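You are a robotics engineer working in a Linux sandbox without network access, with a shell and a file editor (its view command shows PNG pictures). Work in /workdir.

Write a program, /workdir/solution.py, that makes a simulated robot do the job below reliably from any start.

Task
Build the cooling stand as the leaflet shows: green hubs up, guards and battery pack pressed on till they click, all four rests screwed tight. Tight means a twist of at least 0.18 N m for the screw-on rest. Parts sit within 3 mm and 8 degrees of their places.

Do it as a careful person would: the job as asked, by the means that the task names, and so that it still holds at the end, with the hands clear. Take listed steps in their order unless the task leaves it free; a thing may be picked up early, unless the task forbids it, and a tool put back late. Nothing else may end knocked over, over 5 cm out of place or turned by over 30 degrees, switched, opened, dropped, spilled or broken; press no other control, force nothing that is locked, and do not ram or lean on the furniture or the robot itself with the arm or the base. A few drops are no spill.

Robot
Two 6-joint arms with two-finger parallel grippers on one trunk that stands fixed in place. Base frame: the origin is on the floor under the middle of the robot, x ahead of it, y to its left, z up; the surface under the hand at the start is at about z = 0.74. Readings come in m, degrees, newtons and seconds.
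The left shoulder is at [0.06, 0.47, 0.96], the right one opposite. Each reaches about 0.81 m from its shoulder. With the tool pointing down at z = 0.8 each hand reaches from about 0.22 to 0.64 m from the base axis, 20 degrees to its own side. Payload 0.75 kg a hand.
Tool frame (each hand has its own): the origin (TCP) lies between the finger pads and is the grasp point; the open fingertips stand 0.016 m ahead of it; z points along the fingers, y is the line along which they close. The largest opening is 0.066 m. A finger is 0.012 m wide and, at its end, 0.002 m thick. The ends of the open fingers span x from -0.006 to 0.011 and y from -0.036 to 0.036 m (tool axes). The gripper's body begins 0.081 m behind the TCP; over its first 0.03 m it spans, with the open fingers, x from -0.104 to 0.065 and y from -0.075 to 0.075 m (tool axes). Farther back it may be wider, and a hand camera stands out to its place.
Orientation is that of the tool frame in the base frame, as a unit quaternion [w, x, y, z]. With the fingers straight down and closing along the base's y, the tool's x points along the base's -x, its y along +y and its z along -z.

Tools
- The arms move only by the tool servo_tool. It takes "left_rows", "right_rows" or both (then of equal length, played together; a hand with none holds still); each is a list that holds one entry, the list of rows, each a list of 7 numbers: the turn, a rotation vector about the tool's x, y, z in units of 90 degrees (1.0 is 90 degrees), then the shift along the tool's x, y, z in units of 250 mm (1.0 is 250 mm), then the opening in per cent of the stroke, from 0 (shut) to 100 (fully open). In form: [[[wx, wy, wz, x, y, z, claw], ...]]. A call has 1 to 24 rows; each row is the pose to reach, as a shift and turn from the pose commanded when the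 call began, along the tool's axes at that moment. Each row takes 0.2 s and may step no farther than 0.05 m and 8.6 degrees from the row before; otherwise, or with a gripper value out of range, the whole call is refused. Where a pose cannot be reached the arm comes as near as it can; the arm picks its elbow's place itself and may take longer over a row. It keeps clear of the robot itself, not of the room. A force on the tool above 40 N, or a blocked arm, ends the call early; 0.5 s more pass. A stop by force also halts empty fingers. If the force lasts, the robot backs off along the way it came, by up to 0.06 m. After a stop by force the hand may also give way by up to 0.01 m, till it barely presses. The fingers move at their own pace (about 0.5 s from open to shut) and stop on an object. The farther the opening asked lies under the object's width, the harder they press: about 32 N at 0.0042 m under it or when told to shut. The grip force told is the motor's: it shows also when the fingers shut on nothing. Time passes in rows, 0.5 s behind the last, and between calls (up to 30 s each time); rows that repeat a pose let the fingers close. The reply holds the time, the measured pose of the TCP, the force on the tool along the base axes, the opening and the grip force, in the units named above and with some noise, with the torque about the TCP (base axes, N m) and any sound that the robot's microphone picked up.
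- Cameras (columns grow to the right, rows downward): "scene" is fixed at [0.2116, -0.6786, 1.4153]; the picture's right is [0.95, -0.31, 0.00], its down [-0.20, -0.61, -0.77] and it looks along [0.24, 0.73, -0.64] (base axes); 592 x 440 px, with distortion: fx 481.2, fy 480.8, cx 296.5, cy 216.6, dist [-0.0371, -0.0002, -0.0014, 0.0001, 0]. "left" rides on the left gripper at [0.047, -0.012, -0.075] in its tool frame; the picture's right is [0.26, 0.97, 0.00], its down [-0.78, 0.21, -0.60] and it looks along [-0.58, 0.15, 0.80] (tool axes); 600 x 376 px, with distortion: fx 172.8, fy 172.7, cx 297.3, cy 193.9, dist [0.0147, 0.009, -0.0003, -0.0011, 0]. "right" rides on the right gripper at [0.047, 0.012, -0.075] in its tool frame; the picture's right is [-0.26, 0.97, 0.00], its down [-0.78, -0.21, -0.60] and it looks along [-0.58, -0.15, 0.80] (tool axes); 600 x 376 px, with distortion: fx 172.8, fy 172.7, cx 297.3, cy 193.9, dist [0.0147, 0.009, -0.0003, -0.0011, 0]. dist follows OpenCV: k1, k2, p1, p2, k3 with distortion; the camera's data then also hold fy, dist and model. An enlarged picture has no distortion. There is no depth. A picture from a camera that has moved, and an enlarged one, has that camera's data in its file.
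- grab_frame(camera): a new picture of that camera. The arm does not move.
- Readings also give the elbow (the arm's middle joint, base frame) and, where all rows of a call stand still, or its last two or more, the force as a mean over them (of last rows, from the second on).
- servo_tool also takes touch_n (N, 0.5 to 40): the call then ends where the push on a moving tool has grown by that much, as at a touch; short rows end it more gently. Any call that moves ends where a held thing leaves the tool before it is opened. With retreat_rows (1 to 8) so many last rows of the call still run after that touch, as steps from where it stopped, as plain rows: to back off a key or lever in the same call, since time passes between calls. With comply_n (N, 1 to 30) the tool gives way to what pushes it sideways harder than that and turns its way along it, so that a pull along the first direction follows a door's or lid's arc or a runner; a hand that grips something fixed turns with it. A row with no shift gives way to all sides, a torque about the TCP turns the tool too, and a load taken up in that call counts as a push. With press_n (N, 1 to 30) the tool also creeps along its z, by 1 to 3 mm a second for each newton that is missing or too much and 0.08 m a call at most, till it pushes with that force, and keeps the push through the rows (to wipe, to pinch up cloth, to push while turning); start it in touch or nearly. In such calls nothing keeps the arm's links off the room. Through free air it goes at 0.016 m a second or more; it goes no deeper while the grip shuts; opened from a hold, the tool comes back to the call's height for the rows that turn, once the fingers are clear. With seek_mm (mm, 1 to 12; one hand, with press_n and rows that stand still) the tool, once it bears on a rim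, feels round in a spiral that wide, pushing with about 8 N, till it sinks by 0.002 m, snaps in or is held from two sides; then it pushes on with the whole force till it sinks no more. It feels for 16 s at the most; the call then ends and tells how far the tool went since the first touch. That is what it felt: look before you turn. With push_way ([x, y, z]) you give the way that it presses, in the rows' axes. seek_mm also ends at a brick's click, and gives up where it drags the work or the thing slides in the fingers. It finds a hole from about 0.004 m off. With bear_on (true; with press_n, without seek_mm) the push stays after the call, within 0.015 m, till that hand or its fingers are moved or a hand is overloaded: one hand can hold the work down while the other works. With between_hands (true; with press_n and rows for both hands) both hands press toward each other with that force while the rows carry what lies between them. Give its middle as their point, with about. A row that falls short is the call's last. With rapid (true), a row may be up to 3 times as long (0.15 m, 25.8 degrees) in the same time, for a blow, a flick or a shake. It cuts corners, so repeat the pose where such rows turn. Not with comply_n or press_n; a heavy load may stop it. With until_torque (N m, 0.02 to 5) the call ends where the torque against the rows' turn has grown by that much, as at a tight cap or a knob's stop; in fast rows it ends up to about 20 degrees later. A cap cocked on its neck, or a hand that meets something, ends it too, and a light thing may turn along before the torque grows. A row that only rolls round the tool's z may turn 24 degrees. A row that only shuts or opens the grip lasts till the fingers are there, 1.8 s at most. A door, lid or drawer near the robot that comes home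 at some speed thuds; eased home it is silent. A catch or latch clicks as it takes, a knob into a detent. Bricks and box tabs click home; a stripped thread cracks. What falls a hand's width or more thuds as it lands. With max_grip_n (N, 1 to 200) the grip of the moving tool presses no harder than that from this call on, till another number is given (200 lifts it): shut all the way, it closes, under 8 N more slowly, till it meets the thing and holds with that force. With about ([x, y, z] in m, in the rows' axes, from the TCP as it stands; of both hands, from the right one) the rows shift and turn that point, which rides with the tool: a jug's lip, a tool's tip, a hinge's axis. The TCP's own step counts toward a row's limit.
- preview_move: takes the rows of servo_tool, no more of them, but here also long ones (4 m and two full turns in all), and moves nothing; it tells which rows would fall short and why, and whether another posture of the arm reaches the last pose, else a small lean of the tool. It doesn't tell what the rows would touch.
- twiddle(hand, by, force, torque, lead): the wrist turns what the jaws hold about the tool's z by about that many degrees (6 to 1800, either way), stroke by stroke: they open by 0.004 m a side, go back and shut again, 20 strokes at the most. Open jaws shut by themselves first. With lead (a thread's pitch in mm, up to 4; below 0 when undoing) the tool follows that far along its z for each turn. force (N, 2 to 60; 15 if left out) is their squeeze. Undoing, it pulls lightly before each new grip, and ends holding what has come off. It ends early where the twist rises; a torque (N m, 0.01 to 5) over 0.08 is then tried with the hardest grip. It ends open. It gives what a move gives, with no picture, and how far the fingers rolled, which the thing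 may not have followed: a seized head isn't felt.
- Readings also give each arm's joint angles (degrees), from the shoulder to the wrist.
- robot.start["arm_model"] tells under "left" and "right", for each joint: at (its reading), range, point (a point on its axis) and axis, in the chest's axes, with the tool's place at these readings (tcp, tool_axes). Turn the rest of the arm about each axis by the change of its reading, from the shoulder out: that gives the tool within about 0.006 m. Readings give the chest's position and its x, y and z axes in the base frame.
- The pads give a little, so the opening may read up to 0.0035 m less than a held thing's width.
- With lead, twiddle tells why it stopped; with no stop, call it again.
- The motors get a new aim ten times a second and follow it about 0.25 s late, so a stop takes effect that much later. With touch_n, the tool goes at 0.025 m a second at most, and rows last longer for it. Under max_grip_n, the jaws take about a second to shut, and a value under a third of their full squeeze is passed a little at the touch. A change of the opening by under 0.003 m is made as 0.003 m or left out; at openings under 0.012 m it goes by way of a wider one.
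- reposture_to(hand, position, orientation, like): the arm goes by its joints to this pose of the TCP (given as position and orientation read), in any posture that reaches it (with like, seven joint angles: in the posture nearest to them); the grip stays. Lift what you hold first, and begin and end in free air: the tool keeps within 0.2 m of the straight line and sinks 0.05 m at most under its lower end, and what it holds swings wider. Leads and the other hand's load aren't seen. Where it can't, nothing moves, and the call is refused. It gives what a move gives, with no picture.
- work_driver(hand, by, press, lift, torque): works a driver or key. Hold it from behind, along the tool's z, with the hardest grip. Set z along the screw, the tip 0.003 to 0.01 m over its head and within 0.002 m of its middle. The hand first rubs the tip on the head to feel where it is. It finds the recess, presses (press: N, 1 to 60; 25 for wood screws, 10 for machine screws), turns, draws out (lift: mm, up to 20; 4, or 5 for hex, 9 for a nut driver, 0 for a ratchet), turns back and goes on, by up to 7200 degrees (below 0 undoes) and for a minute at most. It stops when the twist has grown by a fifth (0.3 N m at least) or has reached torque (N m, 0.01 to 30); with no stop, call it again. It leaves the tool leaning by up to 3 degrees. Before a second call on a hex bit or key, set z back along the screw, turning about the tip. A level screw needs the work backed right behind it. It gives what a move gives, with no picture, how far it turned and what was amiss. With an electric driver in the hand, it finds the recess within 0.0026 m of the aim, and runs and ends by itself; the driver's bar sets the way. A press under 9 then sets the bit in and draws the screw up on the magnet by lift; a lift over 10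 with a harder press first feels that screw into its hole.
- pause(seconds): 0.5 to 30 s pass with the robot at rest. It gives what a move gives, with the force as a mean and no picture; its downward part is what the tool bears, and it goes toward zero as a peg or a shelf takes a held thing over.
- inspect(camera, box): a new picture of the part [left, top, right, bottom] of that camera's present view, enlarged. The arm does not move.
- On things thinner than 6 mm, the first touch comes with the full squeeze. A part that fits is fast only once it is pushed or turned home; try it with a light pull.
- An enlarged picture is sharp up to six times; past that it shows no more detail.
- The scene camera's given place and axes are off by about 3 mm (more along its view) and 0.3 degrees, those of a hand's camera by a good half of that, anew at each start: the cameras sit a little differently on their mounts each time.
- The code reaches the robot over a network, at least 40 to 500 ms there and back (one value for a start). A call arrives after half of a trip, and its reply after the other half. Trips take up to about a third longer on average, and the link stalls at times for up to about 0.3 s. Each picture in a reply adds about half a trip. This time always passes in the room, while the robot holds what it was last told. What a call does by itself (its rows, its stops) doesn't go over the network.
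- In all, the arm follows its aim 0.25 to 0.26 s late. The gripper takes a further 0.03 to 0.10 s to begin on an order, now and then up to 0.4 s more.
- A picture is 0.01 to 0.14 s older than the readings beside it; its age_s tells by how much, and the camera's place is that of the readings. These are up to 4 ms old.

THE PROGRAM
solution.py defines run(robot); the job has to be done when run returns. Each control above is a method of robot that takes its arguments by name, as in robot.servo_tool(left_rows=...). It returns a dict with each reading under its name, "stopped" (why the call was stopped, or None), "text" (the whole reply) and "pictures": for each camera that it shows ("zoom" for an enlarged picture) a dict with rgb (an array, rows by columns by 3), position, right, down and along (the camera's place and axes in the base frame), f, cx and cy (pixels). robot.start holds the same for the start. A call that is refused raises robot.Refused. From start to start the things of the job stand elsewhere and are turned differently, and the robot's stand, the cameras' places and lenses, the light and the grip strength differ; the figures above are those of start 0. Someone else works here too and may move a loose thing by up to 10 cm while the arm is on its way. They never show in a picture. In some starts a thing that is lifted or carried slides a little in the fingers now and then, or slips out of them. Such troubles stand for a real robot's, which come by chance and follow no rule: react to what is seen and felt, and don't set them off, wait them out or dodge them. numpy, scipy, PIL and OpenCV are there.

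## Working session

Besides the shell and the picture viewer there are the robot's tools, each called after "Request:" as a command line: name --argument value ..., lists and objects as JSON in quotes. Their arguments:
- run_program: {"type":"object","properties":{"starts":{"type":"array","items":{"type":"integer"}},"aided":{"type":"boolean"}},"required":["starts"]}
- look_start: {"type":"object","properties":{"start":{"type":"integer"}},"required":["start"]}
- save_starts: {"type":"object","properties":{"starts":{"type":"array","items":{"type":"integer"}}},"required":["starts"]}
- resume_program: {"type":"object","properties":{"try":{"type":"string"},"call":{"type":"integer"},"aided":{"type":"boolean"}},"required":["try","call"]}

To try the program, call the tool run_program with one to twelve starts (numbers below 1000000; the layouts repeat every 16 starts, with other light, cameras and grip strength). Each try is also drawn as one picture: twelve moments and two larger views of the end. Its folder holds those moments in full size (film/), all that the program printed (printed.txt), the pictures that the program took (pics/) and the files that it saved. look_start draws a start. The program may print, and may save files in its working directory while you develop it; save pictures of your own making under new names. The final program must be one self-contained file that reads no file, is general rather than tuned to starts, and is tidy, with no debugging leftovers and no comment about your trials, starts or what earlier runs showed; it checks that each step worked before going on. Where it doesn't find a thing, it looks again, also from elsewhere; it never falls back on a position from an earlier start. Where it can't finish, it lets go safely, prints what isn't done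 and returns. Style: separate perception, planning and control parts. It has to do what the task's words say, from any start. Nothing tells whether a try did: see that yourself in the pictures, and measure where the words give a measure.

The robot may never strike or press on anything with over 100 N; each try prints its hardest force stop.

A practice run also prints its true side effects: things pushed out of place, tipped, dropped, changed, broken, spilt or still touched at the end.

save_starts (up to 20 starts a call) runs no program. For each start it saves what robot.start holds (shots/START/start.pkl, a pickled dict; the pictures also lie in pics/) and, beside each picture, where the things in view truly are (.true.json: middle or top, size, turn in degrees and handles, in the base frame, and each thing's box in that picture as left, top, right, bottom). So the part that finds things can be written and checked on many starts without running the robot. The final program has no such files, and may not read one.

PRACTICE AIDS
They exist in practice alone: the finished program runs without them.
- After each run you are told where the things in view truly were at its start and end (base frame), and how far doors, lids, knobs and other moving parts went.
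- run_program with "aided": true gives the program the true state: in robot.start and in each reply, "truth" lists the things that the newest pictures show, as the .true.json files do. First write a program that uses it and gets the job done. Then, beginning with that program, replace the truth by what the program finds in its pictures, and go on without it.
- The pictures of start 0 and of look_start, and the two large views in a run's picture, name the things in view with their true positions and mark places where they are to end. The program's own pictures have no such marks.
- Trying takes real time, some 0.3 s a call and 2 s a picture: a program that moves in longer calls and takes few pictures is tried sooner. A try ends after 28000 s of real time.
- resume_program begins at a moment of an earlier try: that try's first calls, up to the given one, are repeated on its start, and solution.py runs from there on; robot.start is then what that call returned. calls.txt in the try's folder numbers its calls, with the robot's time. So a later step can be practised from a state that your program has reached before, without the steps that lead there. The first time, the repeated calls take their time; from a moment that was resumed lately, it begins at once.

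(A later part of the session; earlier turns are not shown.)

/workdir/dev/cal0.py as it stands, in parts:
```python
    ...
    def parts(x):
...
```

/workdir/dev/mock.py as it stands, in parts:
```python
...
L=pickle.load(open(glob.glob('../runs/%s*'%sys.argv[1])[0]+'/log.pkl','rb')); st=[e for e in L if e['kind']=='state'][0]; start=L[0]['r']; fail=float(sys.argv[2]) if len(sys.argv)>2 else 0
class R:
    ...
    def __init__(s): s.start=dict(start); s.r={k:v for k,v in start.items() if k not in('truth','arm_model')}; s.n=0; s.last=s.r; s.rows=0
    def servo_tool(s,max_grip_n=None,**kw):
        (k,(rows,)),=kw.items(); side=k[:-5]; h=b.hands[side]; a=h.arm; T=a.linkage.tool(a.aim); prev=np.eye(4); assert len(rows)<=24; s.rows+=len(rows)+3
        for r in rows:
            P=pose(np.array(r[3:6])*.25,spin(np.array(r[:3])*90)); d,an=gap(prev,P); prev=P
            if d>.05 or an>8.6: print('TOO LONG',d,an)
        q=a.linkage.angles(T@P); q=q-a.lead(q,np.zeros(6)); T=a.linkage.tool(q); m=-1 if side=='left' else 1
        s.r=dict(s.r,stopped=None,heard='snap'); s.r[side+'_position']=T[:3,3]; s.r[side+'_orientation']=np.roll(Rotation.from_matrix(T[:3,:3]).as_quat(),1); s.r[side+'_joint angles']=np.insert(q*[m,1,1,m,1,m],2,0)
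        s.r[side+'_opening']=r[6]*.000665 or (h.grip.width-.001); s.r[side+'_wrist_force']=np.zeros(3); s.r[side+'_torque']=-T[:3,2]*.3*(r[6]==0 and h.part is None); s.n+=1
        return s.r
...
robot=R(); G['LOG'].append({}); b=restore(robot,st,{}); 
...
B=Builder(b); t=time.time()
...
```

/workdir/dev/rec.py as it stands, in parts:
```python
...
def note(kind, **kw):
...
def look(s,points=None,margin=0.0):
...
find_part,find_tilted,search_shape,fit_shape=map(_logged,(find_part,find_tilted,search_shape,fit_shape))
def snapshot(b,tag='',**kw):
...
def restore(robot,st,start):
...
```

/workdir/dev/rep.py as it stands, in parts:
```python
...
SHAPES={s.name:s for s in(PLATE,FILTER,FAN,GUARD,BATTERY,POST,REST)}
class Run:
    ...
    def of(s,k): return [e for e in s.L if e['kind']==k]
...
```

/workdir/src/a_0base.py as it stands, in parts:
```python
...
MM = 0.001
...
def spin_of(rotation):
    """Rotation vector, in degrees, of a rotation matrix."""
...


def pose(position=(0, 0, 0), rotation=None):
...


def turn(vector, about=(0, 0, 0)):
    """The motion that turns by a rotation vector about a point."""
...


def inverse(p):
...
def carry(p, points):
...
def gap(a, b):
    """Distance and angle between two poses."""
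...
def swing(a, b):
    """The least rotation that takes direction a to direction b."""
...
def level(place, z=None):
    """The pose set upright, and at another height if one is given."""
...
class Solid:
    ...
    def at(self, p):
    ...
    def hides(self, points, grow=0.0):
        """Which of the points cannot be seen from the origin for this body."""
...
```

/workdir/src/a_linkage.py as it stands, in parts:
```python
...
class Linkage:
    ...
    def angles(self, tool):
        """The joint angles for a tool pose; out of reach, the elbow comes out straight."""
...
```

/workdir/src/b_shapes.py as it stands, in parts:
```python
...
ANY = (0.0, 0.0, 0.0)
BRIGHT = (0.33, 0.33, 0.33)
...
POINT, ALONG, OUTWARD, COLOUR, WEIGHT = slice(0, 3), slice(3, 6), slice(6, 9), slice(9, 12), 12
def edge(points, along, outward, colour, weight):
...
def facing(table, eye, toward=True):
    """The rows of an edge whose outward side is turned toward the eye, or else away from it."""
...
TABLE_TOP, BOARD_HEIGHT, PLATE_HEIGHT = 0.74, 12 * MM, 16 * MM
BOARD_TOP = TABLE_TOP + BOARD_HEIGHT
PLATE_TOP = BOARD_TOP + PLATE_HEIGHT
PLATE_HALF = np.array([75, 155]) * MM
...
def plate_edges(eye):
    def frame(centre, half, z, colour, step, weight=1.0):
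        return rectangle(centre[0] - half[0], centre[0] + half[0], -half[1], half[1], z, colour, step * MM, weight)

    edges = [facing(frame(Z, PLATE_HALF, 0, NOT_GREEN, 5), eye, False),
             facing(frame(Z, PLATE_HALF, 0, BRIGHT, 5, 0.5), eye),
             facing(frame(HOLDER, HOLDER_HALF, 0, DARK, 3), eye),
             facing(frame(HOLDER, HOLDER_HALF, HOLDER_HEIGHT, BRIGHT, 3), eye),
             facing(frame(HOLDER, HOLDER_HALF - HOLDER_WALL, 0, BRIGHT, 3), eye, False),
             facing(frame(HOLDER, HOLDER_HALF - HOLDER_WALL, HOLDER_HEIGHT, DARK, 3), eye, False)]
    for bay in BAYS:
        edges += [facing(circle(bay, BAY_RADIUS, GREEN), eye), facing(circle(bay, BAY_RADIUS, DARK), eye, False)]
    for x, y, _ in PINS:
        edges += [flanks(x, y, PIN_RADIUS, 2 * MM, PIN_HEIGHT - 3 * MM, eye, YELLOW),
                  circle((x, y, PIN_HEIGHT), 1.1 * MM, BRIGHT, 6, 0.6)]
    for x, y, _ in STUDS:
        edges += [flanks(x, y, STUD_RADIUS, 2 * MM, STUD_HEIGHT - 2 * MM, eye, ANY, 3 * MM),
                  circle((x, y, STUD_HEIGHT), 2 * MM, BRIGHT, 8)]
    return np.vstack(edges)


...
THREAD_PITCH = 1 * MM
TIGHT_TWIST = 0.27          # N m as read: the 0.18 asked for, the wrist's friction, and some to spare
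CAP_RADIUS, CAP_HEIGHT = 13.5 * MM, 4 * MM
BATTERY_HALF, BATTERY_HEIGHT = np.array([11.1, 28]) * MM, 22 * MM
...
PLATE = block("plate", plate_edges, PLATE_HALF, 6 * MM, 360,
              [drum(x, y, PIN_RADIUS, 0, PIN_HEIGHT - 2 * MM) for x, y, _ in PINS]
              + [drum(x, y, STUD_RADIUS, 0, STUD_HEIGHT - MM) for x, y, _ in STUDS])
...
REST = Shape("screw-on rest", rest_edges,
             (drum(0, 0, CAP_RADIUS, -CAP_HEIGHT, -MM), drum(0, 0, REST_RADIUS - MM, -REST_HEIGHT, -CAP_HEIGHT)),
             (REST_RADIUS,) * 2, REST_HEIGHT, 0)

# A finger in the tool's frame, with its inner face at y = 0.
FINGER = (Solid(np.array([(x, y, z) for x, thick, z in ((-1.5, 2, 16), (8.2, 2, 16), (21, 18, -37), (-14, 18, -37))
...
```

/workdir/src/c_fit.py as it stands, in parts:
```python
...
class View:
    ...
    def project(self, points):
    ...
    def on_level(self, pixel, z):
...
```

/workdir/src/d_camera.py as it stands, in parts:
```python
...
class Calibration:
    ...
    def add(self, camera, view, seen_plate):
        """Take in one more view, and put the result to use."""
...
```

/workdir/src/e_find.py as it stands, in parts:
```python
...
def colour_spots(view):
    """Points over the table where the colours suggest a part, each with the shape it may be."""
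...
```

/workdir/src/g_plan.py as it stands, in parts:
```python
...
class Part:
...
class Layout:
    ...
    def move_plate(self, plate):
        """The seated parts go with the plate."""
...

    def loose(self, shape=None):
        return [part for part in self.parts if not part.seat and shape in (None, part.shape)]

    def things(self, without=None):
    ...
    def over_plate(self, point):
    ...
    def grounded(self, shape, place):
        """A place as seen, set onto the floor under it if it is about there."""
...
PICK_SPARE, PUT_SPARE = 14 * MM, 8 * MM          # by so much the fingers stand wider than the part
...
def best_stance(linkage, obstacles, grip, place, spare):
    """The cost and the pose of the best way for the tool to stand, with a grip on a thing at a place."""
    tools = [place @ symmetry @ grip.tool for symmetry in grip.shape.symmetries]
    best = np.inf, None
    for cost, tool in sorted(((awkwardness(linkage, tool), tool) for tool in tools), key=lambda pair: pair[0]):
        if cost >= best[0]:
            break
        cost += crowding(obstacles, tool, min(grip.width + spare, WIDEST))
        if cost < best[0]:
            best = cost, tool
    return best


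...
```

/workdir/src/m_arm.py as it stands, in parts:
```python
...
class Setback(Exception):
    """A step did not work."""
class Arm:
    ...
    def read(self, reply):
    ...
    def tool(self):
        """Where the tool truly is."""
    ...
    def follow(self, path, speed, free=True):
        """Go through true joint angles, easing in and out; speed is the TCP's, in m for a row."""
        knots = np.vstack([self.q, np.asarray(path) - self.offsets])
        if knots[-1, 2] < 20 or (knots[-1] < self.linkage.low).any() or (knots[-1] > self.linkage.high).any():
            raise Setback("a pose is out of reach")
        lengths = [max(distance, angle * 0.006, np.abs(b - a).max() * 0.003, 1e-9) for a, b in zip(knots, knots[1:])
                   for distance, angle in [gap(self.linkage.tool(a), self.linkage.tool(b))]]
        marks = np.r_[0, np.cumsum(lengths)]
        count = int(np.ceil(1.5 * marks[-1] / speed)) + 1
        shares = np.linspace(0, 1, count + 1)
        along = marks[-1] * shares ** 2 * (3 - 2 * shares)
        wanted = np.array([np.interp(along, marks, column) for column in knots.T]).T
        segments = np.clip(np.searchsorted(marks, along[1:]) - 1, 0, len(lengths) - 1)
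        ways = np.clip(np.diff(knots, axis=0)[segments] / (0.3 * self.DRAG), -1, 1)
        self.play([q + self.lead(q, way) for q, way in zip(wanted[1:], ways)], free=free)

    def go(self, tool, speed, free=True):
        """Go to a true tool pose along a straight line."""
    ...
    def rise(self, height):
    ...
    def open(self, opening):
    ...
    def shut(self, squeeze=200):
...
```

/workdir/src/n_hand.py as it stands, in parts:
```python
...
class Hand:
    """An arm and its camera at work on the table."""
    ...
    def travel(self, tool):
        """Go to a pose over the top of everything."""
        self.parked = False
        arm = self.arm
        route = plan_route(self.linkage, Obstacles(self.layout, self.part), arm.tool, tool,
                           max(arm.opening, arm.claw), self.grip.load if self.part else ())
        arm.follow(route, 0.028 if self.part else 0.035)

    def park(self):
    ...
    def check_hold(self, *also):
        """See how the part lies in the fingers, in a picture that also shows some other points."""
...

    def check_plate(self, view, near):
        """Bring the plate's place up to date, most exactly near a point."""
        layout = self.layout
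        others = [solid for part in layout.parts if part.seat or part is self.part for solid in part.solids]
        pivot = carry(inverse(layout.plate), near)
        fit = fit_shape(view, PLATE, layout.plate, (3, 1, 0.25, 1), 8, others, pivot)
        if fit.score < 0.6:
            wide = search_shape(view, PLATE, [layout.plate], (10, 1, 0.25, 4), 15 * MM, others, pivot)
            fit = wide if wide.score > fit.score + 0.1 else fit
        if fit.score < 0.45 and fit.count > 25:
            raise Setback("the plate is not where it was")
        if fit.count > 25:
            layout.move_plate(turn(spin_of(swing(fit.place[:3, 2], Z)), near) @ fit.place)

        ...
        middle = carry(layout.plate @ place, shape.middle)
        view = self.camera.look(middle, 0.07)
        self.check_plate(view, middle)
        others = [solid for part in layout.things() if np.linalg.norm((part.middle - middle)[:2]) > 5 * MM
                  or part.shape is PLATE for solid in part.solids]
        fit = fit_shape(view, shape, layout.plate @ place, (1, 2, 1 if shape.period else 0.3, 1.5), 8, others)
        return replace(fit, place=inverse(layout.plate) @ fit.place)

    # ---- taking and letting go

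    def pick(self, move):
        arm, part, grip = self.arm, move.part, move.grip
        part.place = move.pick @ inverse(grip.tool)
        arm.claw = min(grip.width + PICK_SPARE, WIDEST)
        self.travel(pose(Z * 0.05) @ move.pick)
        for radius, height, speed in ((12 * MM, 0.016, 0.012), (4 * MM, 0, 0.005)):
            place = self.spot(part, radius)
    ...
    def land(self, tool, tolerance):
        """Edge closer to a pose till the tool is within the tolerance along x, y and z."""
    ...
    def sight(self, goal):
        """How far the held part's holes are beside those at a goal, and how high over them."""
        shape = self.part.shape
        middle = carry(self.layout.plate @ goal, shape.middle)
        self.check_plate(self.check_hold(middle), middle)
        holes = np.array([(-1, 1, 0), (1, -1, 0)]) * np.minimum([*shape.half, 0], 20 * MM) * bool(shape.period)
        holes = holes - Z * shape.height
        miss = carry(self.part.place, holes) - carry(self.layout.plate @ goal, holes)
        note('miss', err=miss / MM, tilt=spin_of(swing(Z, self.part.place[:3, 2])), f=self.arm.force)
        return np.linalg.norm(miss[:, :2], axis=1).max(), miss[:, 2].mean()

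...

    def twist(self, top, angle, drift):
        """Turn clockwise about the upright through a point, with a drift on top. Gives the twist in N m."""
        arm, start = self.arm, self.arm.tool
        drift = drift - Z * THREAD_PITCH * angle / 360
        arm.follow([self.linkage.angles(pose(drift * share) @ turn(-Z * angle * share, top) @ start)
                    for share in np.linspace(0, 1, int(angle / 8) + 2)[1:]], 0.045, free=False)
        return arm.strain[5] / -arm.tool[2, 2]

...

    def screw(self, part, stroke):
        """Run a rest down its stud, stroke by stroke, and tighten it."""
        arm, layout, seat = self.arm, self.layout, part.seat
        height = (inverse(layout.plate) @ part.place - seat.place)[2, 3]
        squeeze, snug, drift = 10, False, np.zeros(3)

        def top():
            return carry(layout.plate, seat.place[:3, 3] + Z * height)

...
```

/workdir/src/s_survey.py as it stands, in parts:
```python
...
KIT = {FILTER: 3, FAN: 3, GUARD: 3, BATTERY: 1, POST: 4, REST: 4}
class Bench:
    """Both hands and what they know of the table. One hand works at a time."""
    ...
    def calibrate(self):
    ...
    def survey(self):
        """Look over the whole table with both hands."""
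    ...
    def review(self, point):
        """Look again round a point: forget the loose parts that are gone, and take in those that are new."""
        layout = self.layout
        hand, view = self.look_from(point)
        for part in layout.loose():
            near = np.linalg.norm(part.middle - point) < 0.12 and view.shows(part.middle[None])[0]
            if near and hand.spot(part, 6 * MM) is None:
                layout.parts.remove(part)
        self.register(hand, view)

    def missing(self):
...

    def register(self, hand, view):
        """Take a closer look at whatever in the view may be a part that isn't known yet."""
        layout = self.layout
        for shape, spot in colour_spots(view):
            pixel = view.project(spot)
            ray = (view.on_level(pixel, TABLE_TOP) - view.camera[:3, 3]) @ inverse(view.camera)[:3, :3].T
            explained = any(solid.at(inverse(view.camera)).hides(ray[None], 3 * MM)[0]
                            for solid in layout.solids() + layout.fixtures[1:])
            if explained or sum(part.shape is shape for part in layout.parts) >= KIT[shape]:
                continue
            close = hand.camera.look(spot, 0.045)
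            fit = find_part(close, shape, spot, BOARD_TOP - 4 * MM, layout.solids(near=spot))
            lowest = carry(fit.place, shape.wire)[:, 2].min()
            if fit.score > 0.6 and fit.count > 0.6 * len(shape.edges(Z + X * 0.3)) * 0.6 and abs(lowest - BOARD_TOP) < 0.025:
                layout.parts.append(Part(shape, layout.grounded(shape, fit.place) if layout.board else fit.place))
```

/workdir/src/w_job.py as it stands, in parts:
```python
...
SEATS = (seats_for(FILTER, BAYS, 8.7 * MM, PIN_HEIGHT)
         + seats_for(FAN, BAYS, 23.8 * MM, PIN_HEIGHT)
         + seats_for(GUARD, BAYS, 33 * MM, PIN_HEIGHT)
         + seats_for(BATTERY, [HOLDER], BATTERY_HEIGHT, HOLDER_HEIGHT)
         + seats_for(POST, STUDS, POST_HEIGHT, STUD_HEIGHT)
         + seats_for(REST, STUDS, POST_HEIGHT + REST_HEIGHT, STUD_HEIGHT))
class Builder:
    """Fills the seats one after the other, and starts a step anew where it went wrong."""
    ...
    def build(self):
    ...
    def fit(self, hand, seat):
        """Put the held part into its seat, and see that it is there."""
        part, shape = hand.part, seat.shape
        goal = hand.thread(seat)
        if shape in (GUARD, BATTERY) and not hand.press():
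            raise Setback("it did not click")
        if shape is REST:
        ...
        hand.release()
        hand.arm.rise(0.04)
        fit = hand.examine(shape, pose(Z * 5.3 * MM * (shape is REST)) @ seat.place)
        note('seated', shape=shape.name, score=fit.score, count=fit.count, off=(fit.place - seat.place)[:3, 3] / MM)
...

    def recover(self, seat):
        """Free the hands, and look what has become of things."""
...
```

View /workdir/pics/m.png

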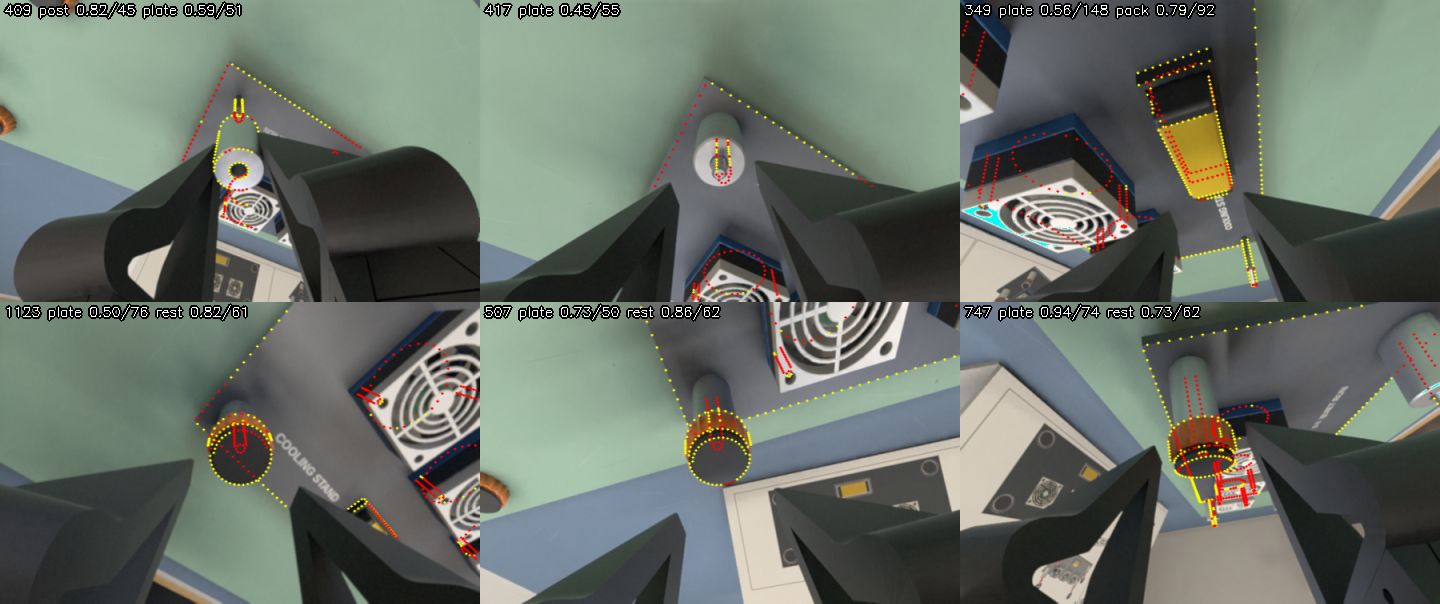

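```bash
cd /workdir && python3 - <<'E'
def sub(f,a,b,n=1):
    s=open('src/'+f).read(); assert a in s,(f,a); open('src/'+f,'w').write(s.replace(a,b))
def cut(f,a,b,new):
    s=open('src/'+f).read(); i=s.index(a); j=s.index(b,i) if b else len(s); open('src/'+f,'w').write(s[:i]+new+s[j:])
sub('b_shapes.py',"facing(frame(Z, PLATE_HALF, 0, BRIGHT, 5, 0.5), eye)","facing(frame(Z, PLATE_HALF, 0, ANY, 5, 0.5), eye)")
sub('b_shapes.py',"# A finger in the tool's frame",'''
def assembly(parts):
    """The plate's shape with some parts on it, each given as its shape and its place on the plate."""
    def edges(eye):
        tables = [plate_edges(eye)]
        for shape, place in parts:
            table, rotation = shape.edges(carry(inverse(place), eye)), place[:3, :3].T
            tables.append(edge(carry(place, table[:, POINT]), table[:, ALONG] @ rotation, table[:, OUTWARD] @ rotation,
                               table[:, COLOUR], 0.4 * table[:, WEIGHT]))
        return np.vstack(tables)

    solids = [solid.at(place) for shape, place in parts for solid in shape.solids]
    return replace(PLATE, edges=edges, solids=(*PLATE.solids, *solids))


# A finger in the tool's frame''')
sub('g_plan.py','''    def loose(self''','''    def stand(self, without=None):
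        """The shape of the stand as far as it is built."""
        return assembly([(part.shape, inverse(self.plate) @ part.place)
                         for part in self.parts if part.seat and part is not without])

    def loose(self''')
sub('g_plan.py',"        if cost >= best[0]:\n            break","        if cost >= best[0] - 1:\n            break")
cut('m_arm.py',"        count = int(np.ceil(1.5 * marks","        wanted =",'''        count = int(np.ceil(min(1.5 * marks[-1] / speed, marks[-1] / speed + 2))) + 1
        paces = np.minimum(np.minimum(np.arange(count) + 0.5, np.arange(count)[::-1] + 0.5), 3)
        along = marks[-1] * np.r_[0, np.cumsum(paces)] / paces.sum()
''')
sub('m_arm.py','''        try:
            reply =''','''        if any(distance > 0.048 or angle > 8.4 for distance, angle in map(gap, [np.eye(4), *steps], steps)):
            options["rapid"] = True
        try:
            reply =''')
sub('n_hand.py',"arm.follow(route, 0.028 if self.part else 0.035)","arm.follow(route, 0.032 if self.part else 0.042)")
cut('n_hand.py',"    def check_plate(","    # ---- taking",'''    def check_plate(self, view, near, part=None):
        """Bring the plate's place up to date, most exactly near a point; a part may stand in the way."""
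        layout = self.layout
        stand, others, pivot = layout.stand(part), part.solids if part else (), carry(inverse(layout.plate), near)
        fit = fit_shape(view, stand, layout.plate, (3, 1, 0.25, 1), 8, others, pivot)
        if fit.score < 0.6:
            wide = search_shape(view, stand, [layout.plate], (10, 1, 0.25, 4), 15 * MM, others, pivot)
            fit = wide if wide.score > fit.score + 0.1 else fit
        if fit.count > 20:
            if fit.score < 0.4:
                raise Setback("the plate is not where it was")
            layout.move_plate(turn(spin_of(swing(fit.place[:3, 2], Z)), near) @ fit.place)

    def examine(self, part, place):
        """Look at a part that should be at a place on the plate. The fit is in the plate's frame, too."""
        layout, shape = self.layout, part.shape
        part.place = layout.plate @ place
        view = self.camera.look(part.middle, 0.07)
        self.check_plate(view, part.middle, part)
        fit = fit_shape(view, shape, layout.plate @ place, (1, 2, 1 if shape.period else 0.3, 1.5), 8,
                        layout.solids(part, part.middle))
        part.place = fit.place
        return replace(fit, place=inverse(layout.plate) @ fit.place)

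''')
sub('n_hand.py',"self.check_plate(self.check_hold(middle), middle)","self.check_plate(self.check_hold(middle), middle, self.part)")
sub('n_hand.py',"    def twist(self, top, angle, drift):","    def twist(self, top, angle, drift=0.0, speed=0.045):")
sub('n_hand.py',"[1:]], 0.045, free=False)","[1:]], speed, free=False)")
cut('n_hand.py',"    def screw(self",None,'''    def tighten(self, top, room):
        """Turn on in small steps for as long as the rest resists. Gives the angle and the highest twist."""
        step, twists = 4, []
        while len(twists) < 2 or (max(twists) > SNUG_TWIST and step * len(twists) < min(room, 36)):
            twists.append(self.twist(top, step))
            if len(twists) > 1 and twists[-1] > TIGHT_TWIST and twists[-2] > SNUG_TWIST:
                break
        note('tighten', tw=np.array(twists) * 100, op=self.arm.opening)
        return step * len(twists), max(np.minimum(twists[1:], np.add(twists[:-1], TIGHT_TWIST - SNUG_TWIST)))

    def screw(self, part, stroke):
        """Run a rest down its stud, stroke by stroke, and tighten it.

        A light grip runs it down and slips when it meets the post. Each stroke near the end begins
        with a try under a firm grip, which still slips before the thread could strip.
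        """
        arm, layout, seat = self.arm, self.layout, part.seat
        height = (inverse(layout.plate) @ part.place - seat.place)[2, 3]
        light, firm, drift = 10, 21, np.zeros(3)
        speed = 0.11 if stroke.length > 200 else 0.07

        def top():
            return carry(layout.plate, seat.place[:3, 3] + Z * height)

        arm.claw = wide = stroke.grip.width + PICK_SPARE
        self.travel(pose(Z * 0.035) @ stroke.tool(top()))
        arm.go(pose(Z * 0.015) @ stroke.tool(top()), 0.012)
        for count in range(int(9 * 360 / stroke.length) + 6):
            before = top()
            fit = self.examine(part, pose(Z * height) @ seat.place)
            if fit.score < 0.4:
                raise Setback("the screw-on rest does not show on its stud")
            height += 0.7 * ((fit.place - seat.place)[2, 3] - height)
            if count:       # lean against what dragged the plate along in the last stroke
                drift = np.clip(0.9 * drift - 0.6 * (top() - before) * (1, 1, 0), -3 * MM, 3 * MM)
            self.land(stroke.tool(top()), (1.5 * MM, 1.5 * MM, 2 * MM))
            note('stroke', h=height / MM, top=top() / MM, off=(arm.tool - stroke.tool(top()))[:3, 3] / MM, drift=drift / MM)
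            done, twist, last_turns = 0, 0.0, height < 1 * MM
            if last_turns:
                arm.shut(firm)
                done, twist = self.tighten(top(), stroke.length)
            if twist > TIGHT_TWIST:
                note('tight', twist=twist)
                arm.open(wide)
                arm.rise(0.04)
                return
            if twist > SNUG_TWIST:
                firm = min(firm + 3, 30)
            else:
                arm.shut(light)
                angle = min(stroke.length - done, 200 if last_turns else 360)
                tw = self.twist(top(), angle, drift - Z * 3 * MM * (height > 4.5 * MM), speed)
                note('turned', done=done + angle, tw=np.array([tw]) * 100, f=arm.force, op=arm.opening)
                done, height = done + angle, max(height - THREAD_PITCH * angle / 360, -1 * MM)
            arm.open(wide)
            arm.follow([self.linkage.angles(stroke.tool(top(), angle))
                        for angle in np.linspace(done, 0, int(done / 8) + 2)], speed + 0.015)
        raise Setback("the screw-on rest does not come tight")
''')
sub('b_shapes.py',"TIGHT_TWIST = 0.27          # N m as read: the 0.18 asked for, the wrist's friction, and some to spare\n","SNUG_TWIST = 0.14           # N m as read at the wrist; a rest that runs free takes less\nTIGHT_TWIST = 0.27          # the 0.18 N m that is asked for, the wrist's friction, and some to spare\n")
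cut('w_job.py',"        fit = hand.examine(","    def recover(",'''        fit = hand.examine(part, pose(Z * 5.3 * MM * (shape is REST)) @ seat.place)
        note('seated', shape=shape.name, score=fit.score, count=fit.count, off=(fit.place - seat.place)[:3, 3] / MM)
        if fit.score < 0.4 or gap(fit.place, seat.place)[0] > (8 * MM if shape is REST else 2.2 * MM):
            raise Setback("it does not sit in its place")
        part.seat, part.place = seat, self.layout.plate @ level(fit.place, None if shape is REST else seat.place[2, 3])

''')
cut('s_survey.py',"    def register(",None,'''    def register(self, hand, view, on_plate=False):
        """Take a closer look at whatever in the view may be a part that isn't known yet."""
        layout, to_camera = self.layout, inverse(view.camera)
        for shape, spot in colour_spots(view):
            ray = carry(to_camera, view.on_level(view.project(spot), TABLE_TOP))
            known = [solid for part in layout.things() if not (on_plate and (part.shape is PLATE or part.seat and part.shape is not shape))
                     for solid in part.solids] + layout.fixtures[1:]
            if shape not in self.missing() or any(solid.at(to_camera).hides(ray[None], 3 * MM)[0] for solid in known):
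                continue
            floor = PLATE_TOP if layout.over_plate(view.on_level(view.project(spot), PLATE_TOP)) else BOARD_TOP - 4 * MM
            spot = view.on_level(view.project(spot), floor + 0.012)
            fit = find_part(hand.camera.look(spot, 0.045), shape, spot, floor, layout.solids(near=spot))
            foot = carry(fit.place, shape.wire)[:, 2].min()
            if fit.score > 0.6 and fit.count > 0.36 * len(shape.edges(Z + X * 0.3)) and -0.02 < foot - floor < 0.04:
                layout.parts.append(Part(shape, layout.grounded(shape, fit.place) if layout.board else fit.place))
''')
sub('s_survey.py','''                layout.parts.remove(part)
        self.register(hand, view)''','''                layout.parts.remove(part)
        self.register(hand, view, True)''')
E
cat > dev/x_full.py <<'E'
def experiment(robot):
    if 'STATE' in globals() and robot.start['clock']>1:
        b=restore(robot,*STATE); B=Builder(b); B.done=SEATS[:STATE[0].get('done',0)]
    else:
        b=Bench(robot); B=Builder(b); b.calibrate(); b.survey(); snapshot(b,'step',done=0)
        if b.missing(): print([sum(p.shape is s for p in b.layout.parts) for s in KIT])
    real=Hand.screw
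    Hand.screw=lambda h,p,s: real(h,p,s) if SCREW(b,SEATS.index(p.seat)-14) else None
    try: B.build()
    finally: print('done',len(B.done),'clock',robot.last.get('clock'))
    for h in b.hands.values(): h.park()
SCREW=lambda b,k: k==0 and b.layout.plate[1,3]>.085 or k==2 and b.layout.plate[0,3]<.5
E
./mk.sh full && cd dev && python3 mock.py 020_start2 2>&1 | tail -5; python3 - <<'E'
from rep import *
import time
r=Run('026_start2'); sts=r.of('state'); out=[]
for e in r.of('fit'):
    if e['shape']=='plate' and e['n'] in(164,255,343,349,367,409,413,417,495,503,507,795,971,1123,747):
        i=max(i for i,s in enumerate(sts) if s['n']<=e['n']); L=r.layout(i); v=r.view(e['n']); t=time.time()
        part=[x for x in r.of('fit') if x['n']==e['n'] and x['shape']!='plate']; oth=[s.at(part[-1]['place']) for s in SHAPES[part[-1]['shape']].solids] if part else ()
        f=fit_shape(v,L.stand(),e['place'],(3,1,.25,1),8,oth); print(e['n'],'%.2f/%d -> %.2f/%d'%(e['score'],e['count'],f.score,f.count),'%.2fs'%(time.time()-t),end=' | ')
E
```

```text
1913 solution.py
    reply = self.robot.servo_tool(**{f"{self.side}_rows": [rows]}, **options)
  File "/workdir/dev/mock.py", line 9, in servo_tool
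    (k,(rows,)),=kw.items(); side=k[:-5]; h=b.hands[side]; a=h.arm; T=a.linkage.tool(a.aim); prev=np.eye(4); assert len(rows)<=24; s.rows+=len(rows)+3
    ^^^^^^^^^^^^
ValueError: too many values to unpack (expected 1)
164 0.87/54 -> 0.89/137 0.02s | 255 0.82/33 -> 0.80/132 0.03s | 343 0.81/45 -> 0.74/117 0.04s | 349 0.56/148 -> 0.81/240 0.05s | 349 0.56/148 -> 0.81/240 0.05s | 367 0.60/78 -> 0.86/170 0.05s | 409 0.59/51 -> 0.68/79 0.04s | 409 0.59/51 -> 0.68/79 0.04s | 413 0.69/21 -> 0.77/67 0.04s | 417 0.44/56 -> 0.69/117 0.04s | 417 0.45/55 -> 0.69/116 0.04s | 495 0.85/36 -> 0.83/239 0.06s | 503 0.72/18 -> 0.83/192 0.06s | 507 0.73/50 -> 0.93/91 0.05s | 747 0.94/74 -> 0.63/329 0.06s | 795 0.95/15 -> 0.77/155 0.06s | 971 0.65/56 -> 0.86/93 0.05s | 1123 0.49/78 -> 0.74/251 0.07s | 1123 0.50/76 -> 0.74/251 0.06s | 
```

```bash
cd /workdir/dev && sed -i 's/def servo_tool(s,max_grip_n=None,/def servo_tool(s,max_grip_n=None,rapid=False,/; s/if d>.05 or an>8.6:/if d>.05*(1+2*rapid) or an>8.6*(1+2*rapid):/; s/\*.3\*(r\[6\]==0 and h.part is None)/*.3*(r[6]==0 and h.part is None and len(rows)<4)/' mock.py && python3 mock.py 020_start2 2>&1 | tail -5
```

```text
TOO LONG 0.16150440530270932 6.52965831240101
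TOO LONG 0.40774034036622175 5.679810990611731
done 18 calls 644 robot s 1065.5 cpu 21.83281445503235
```

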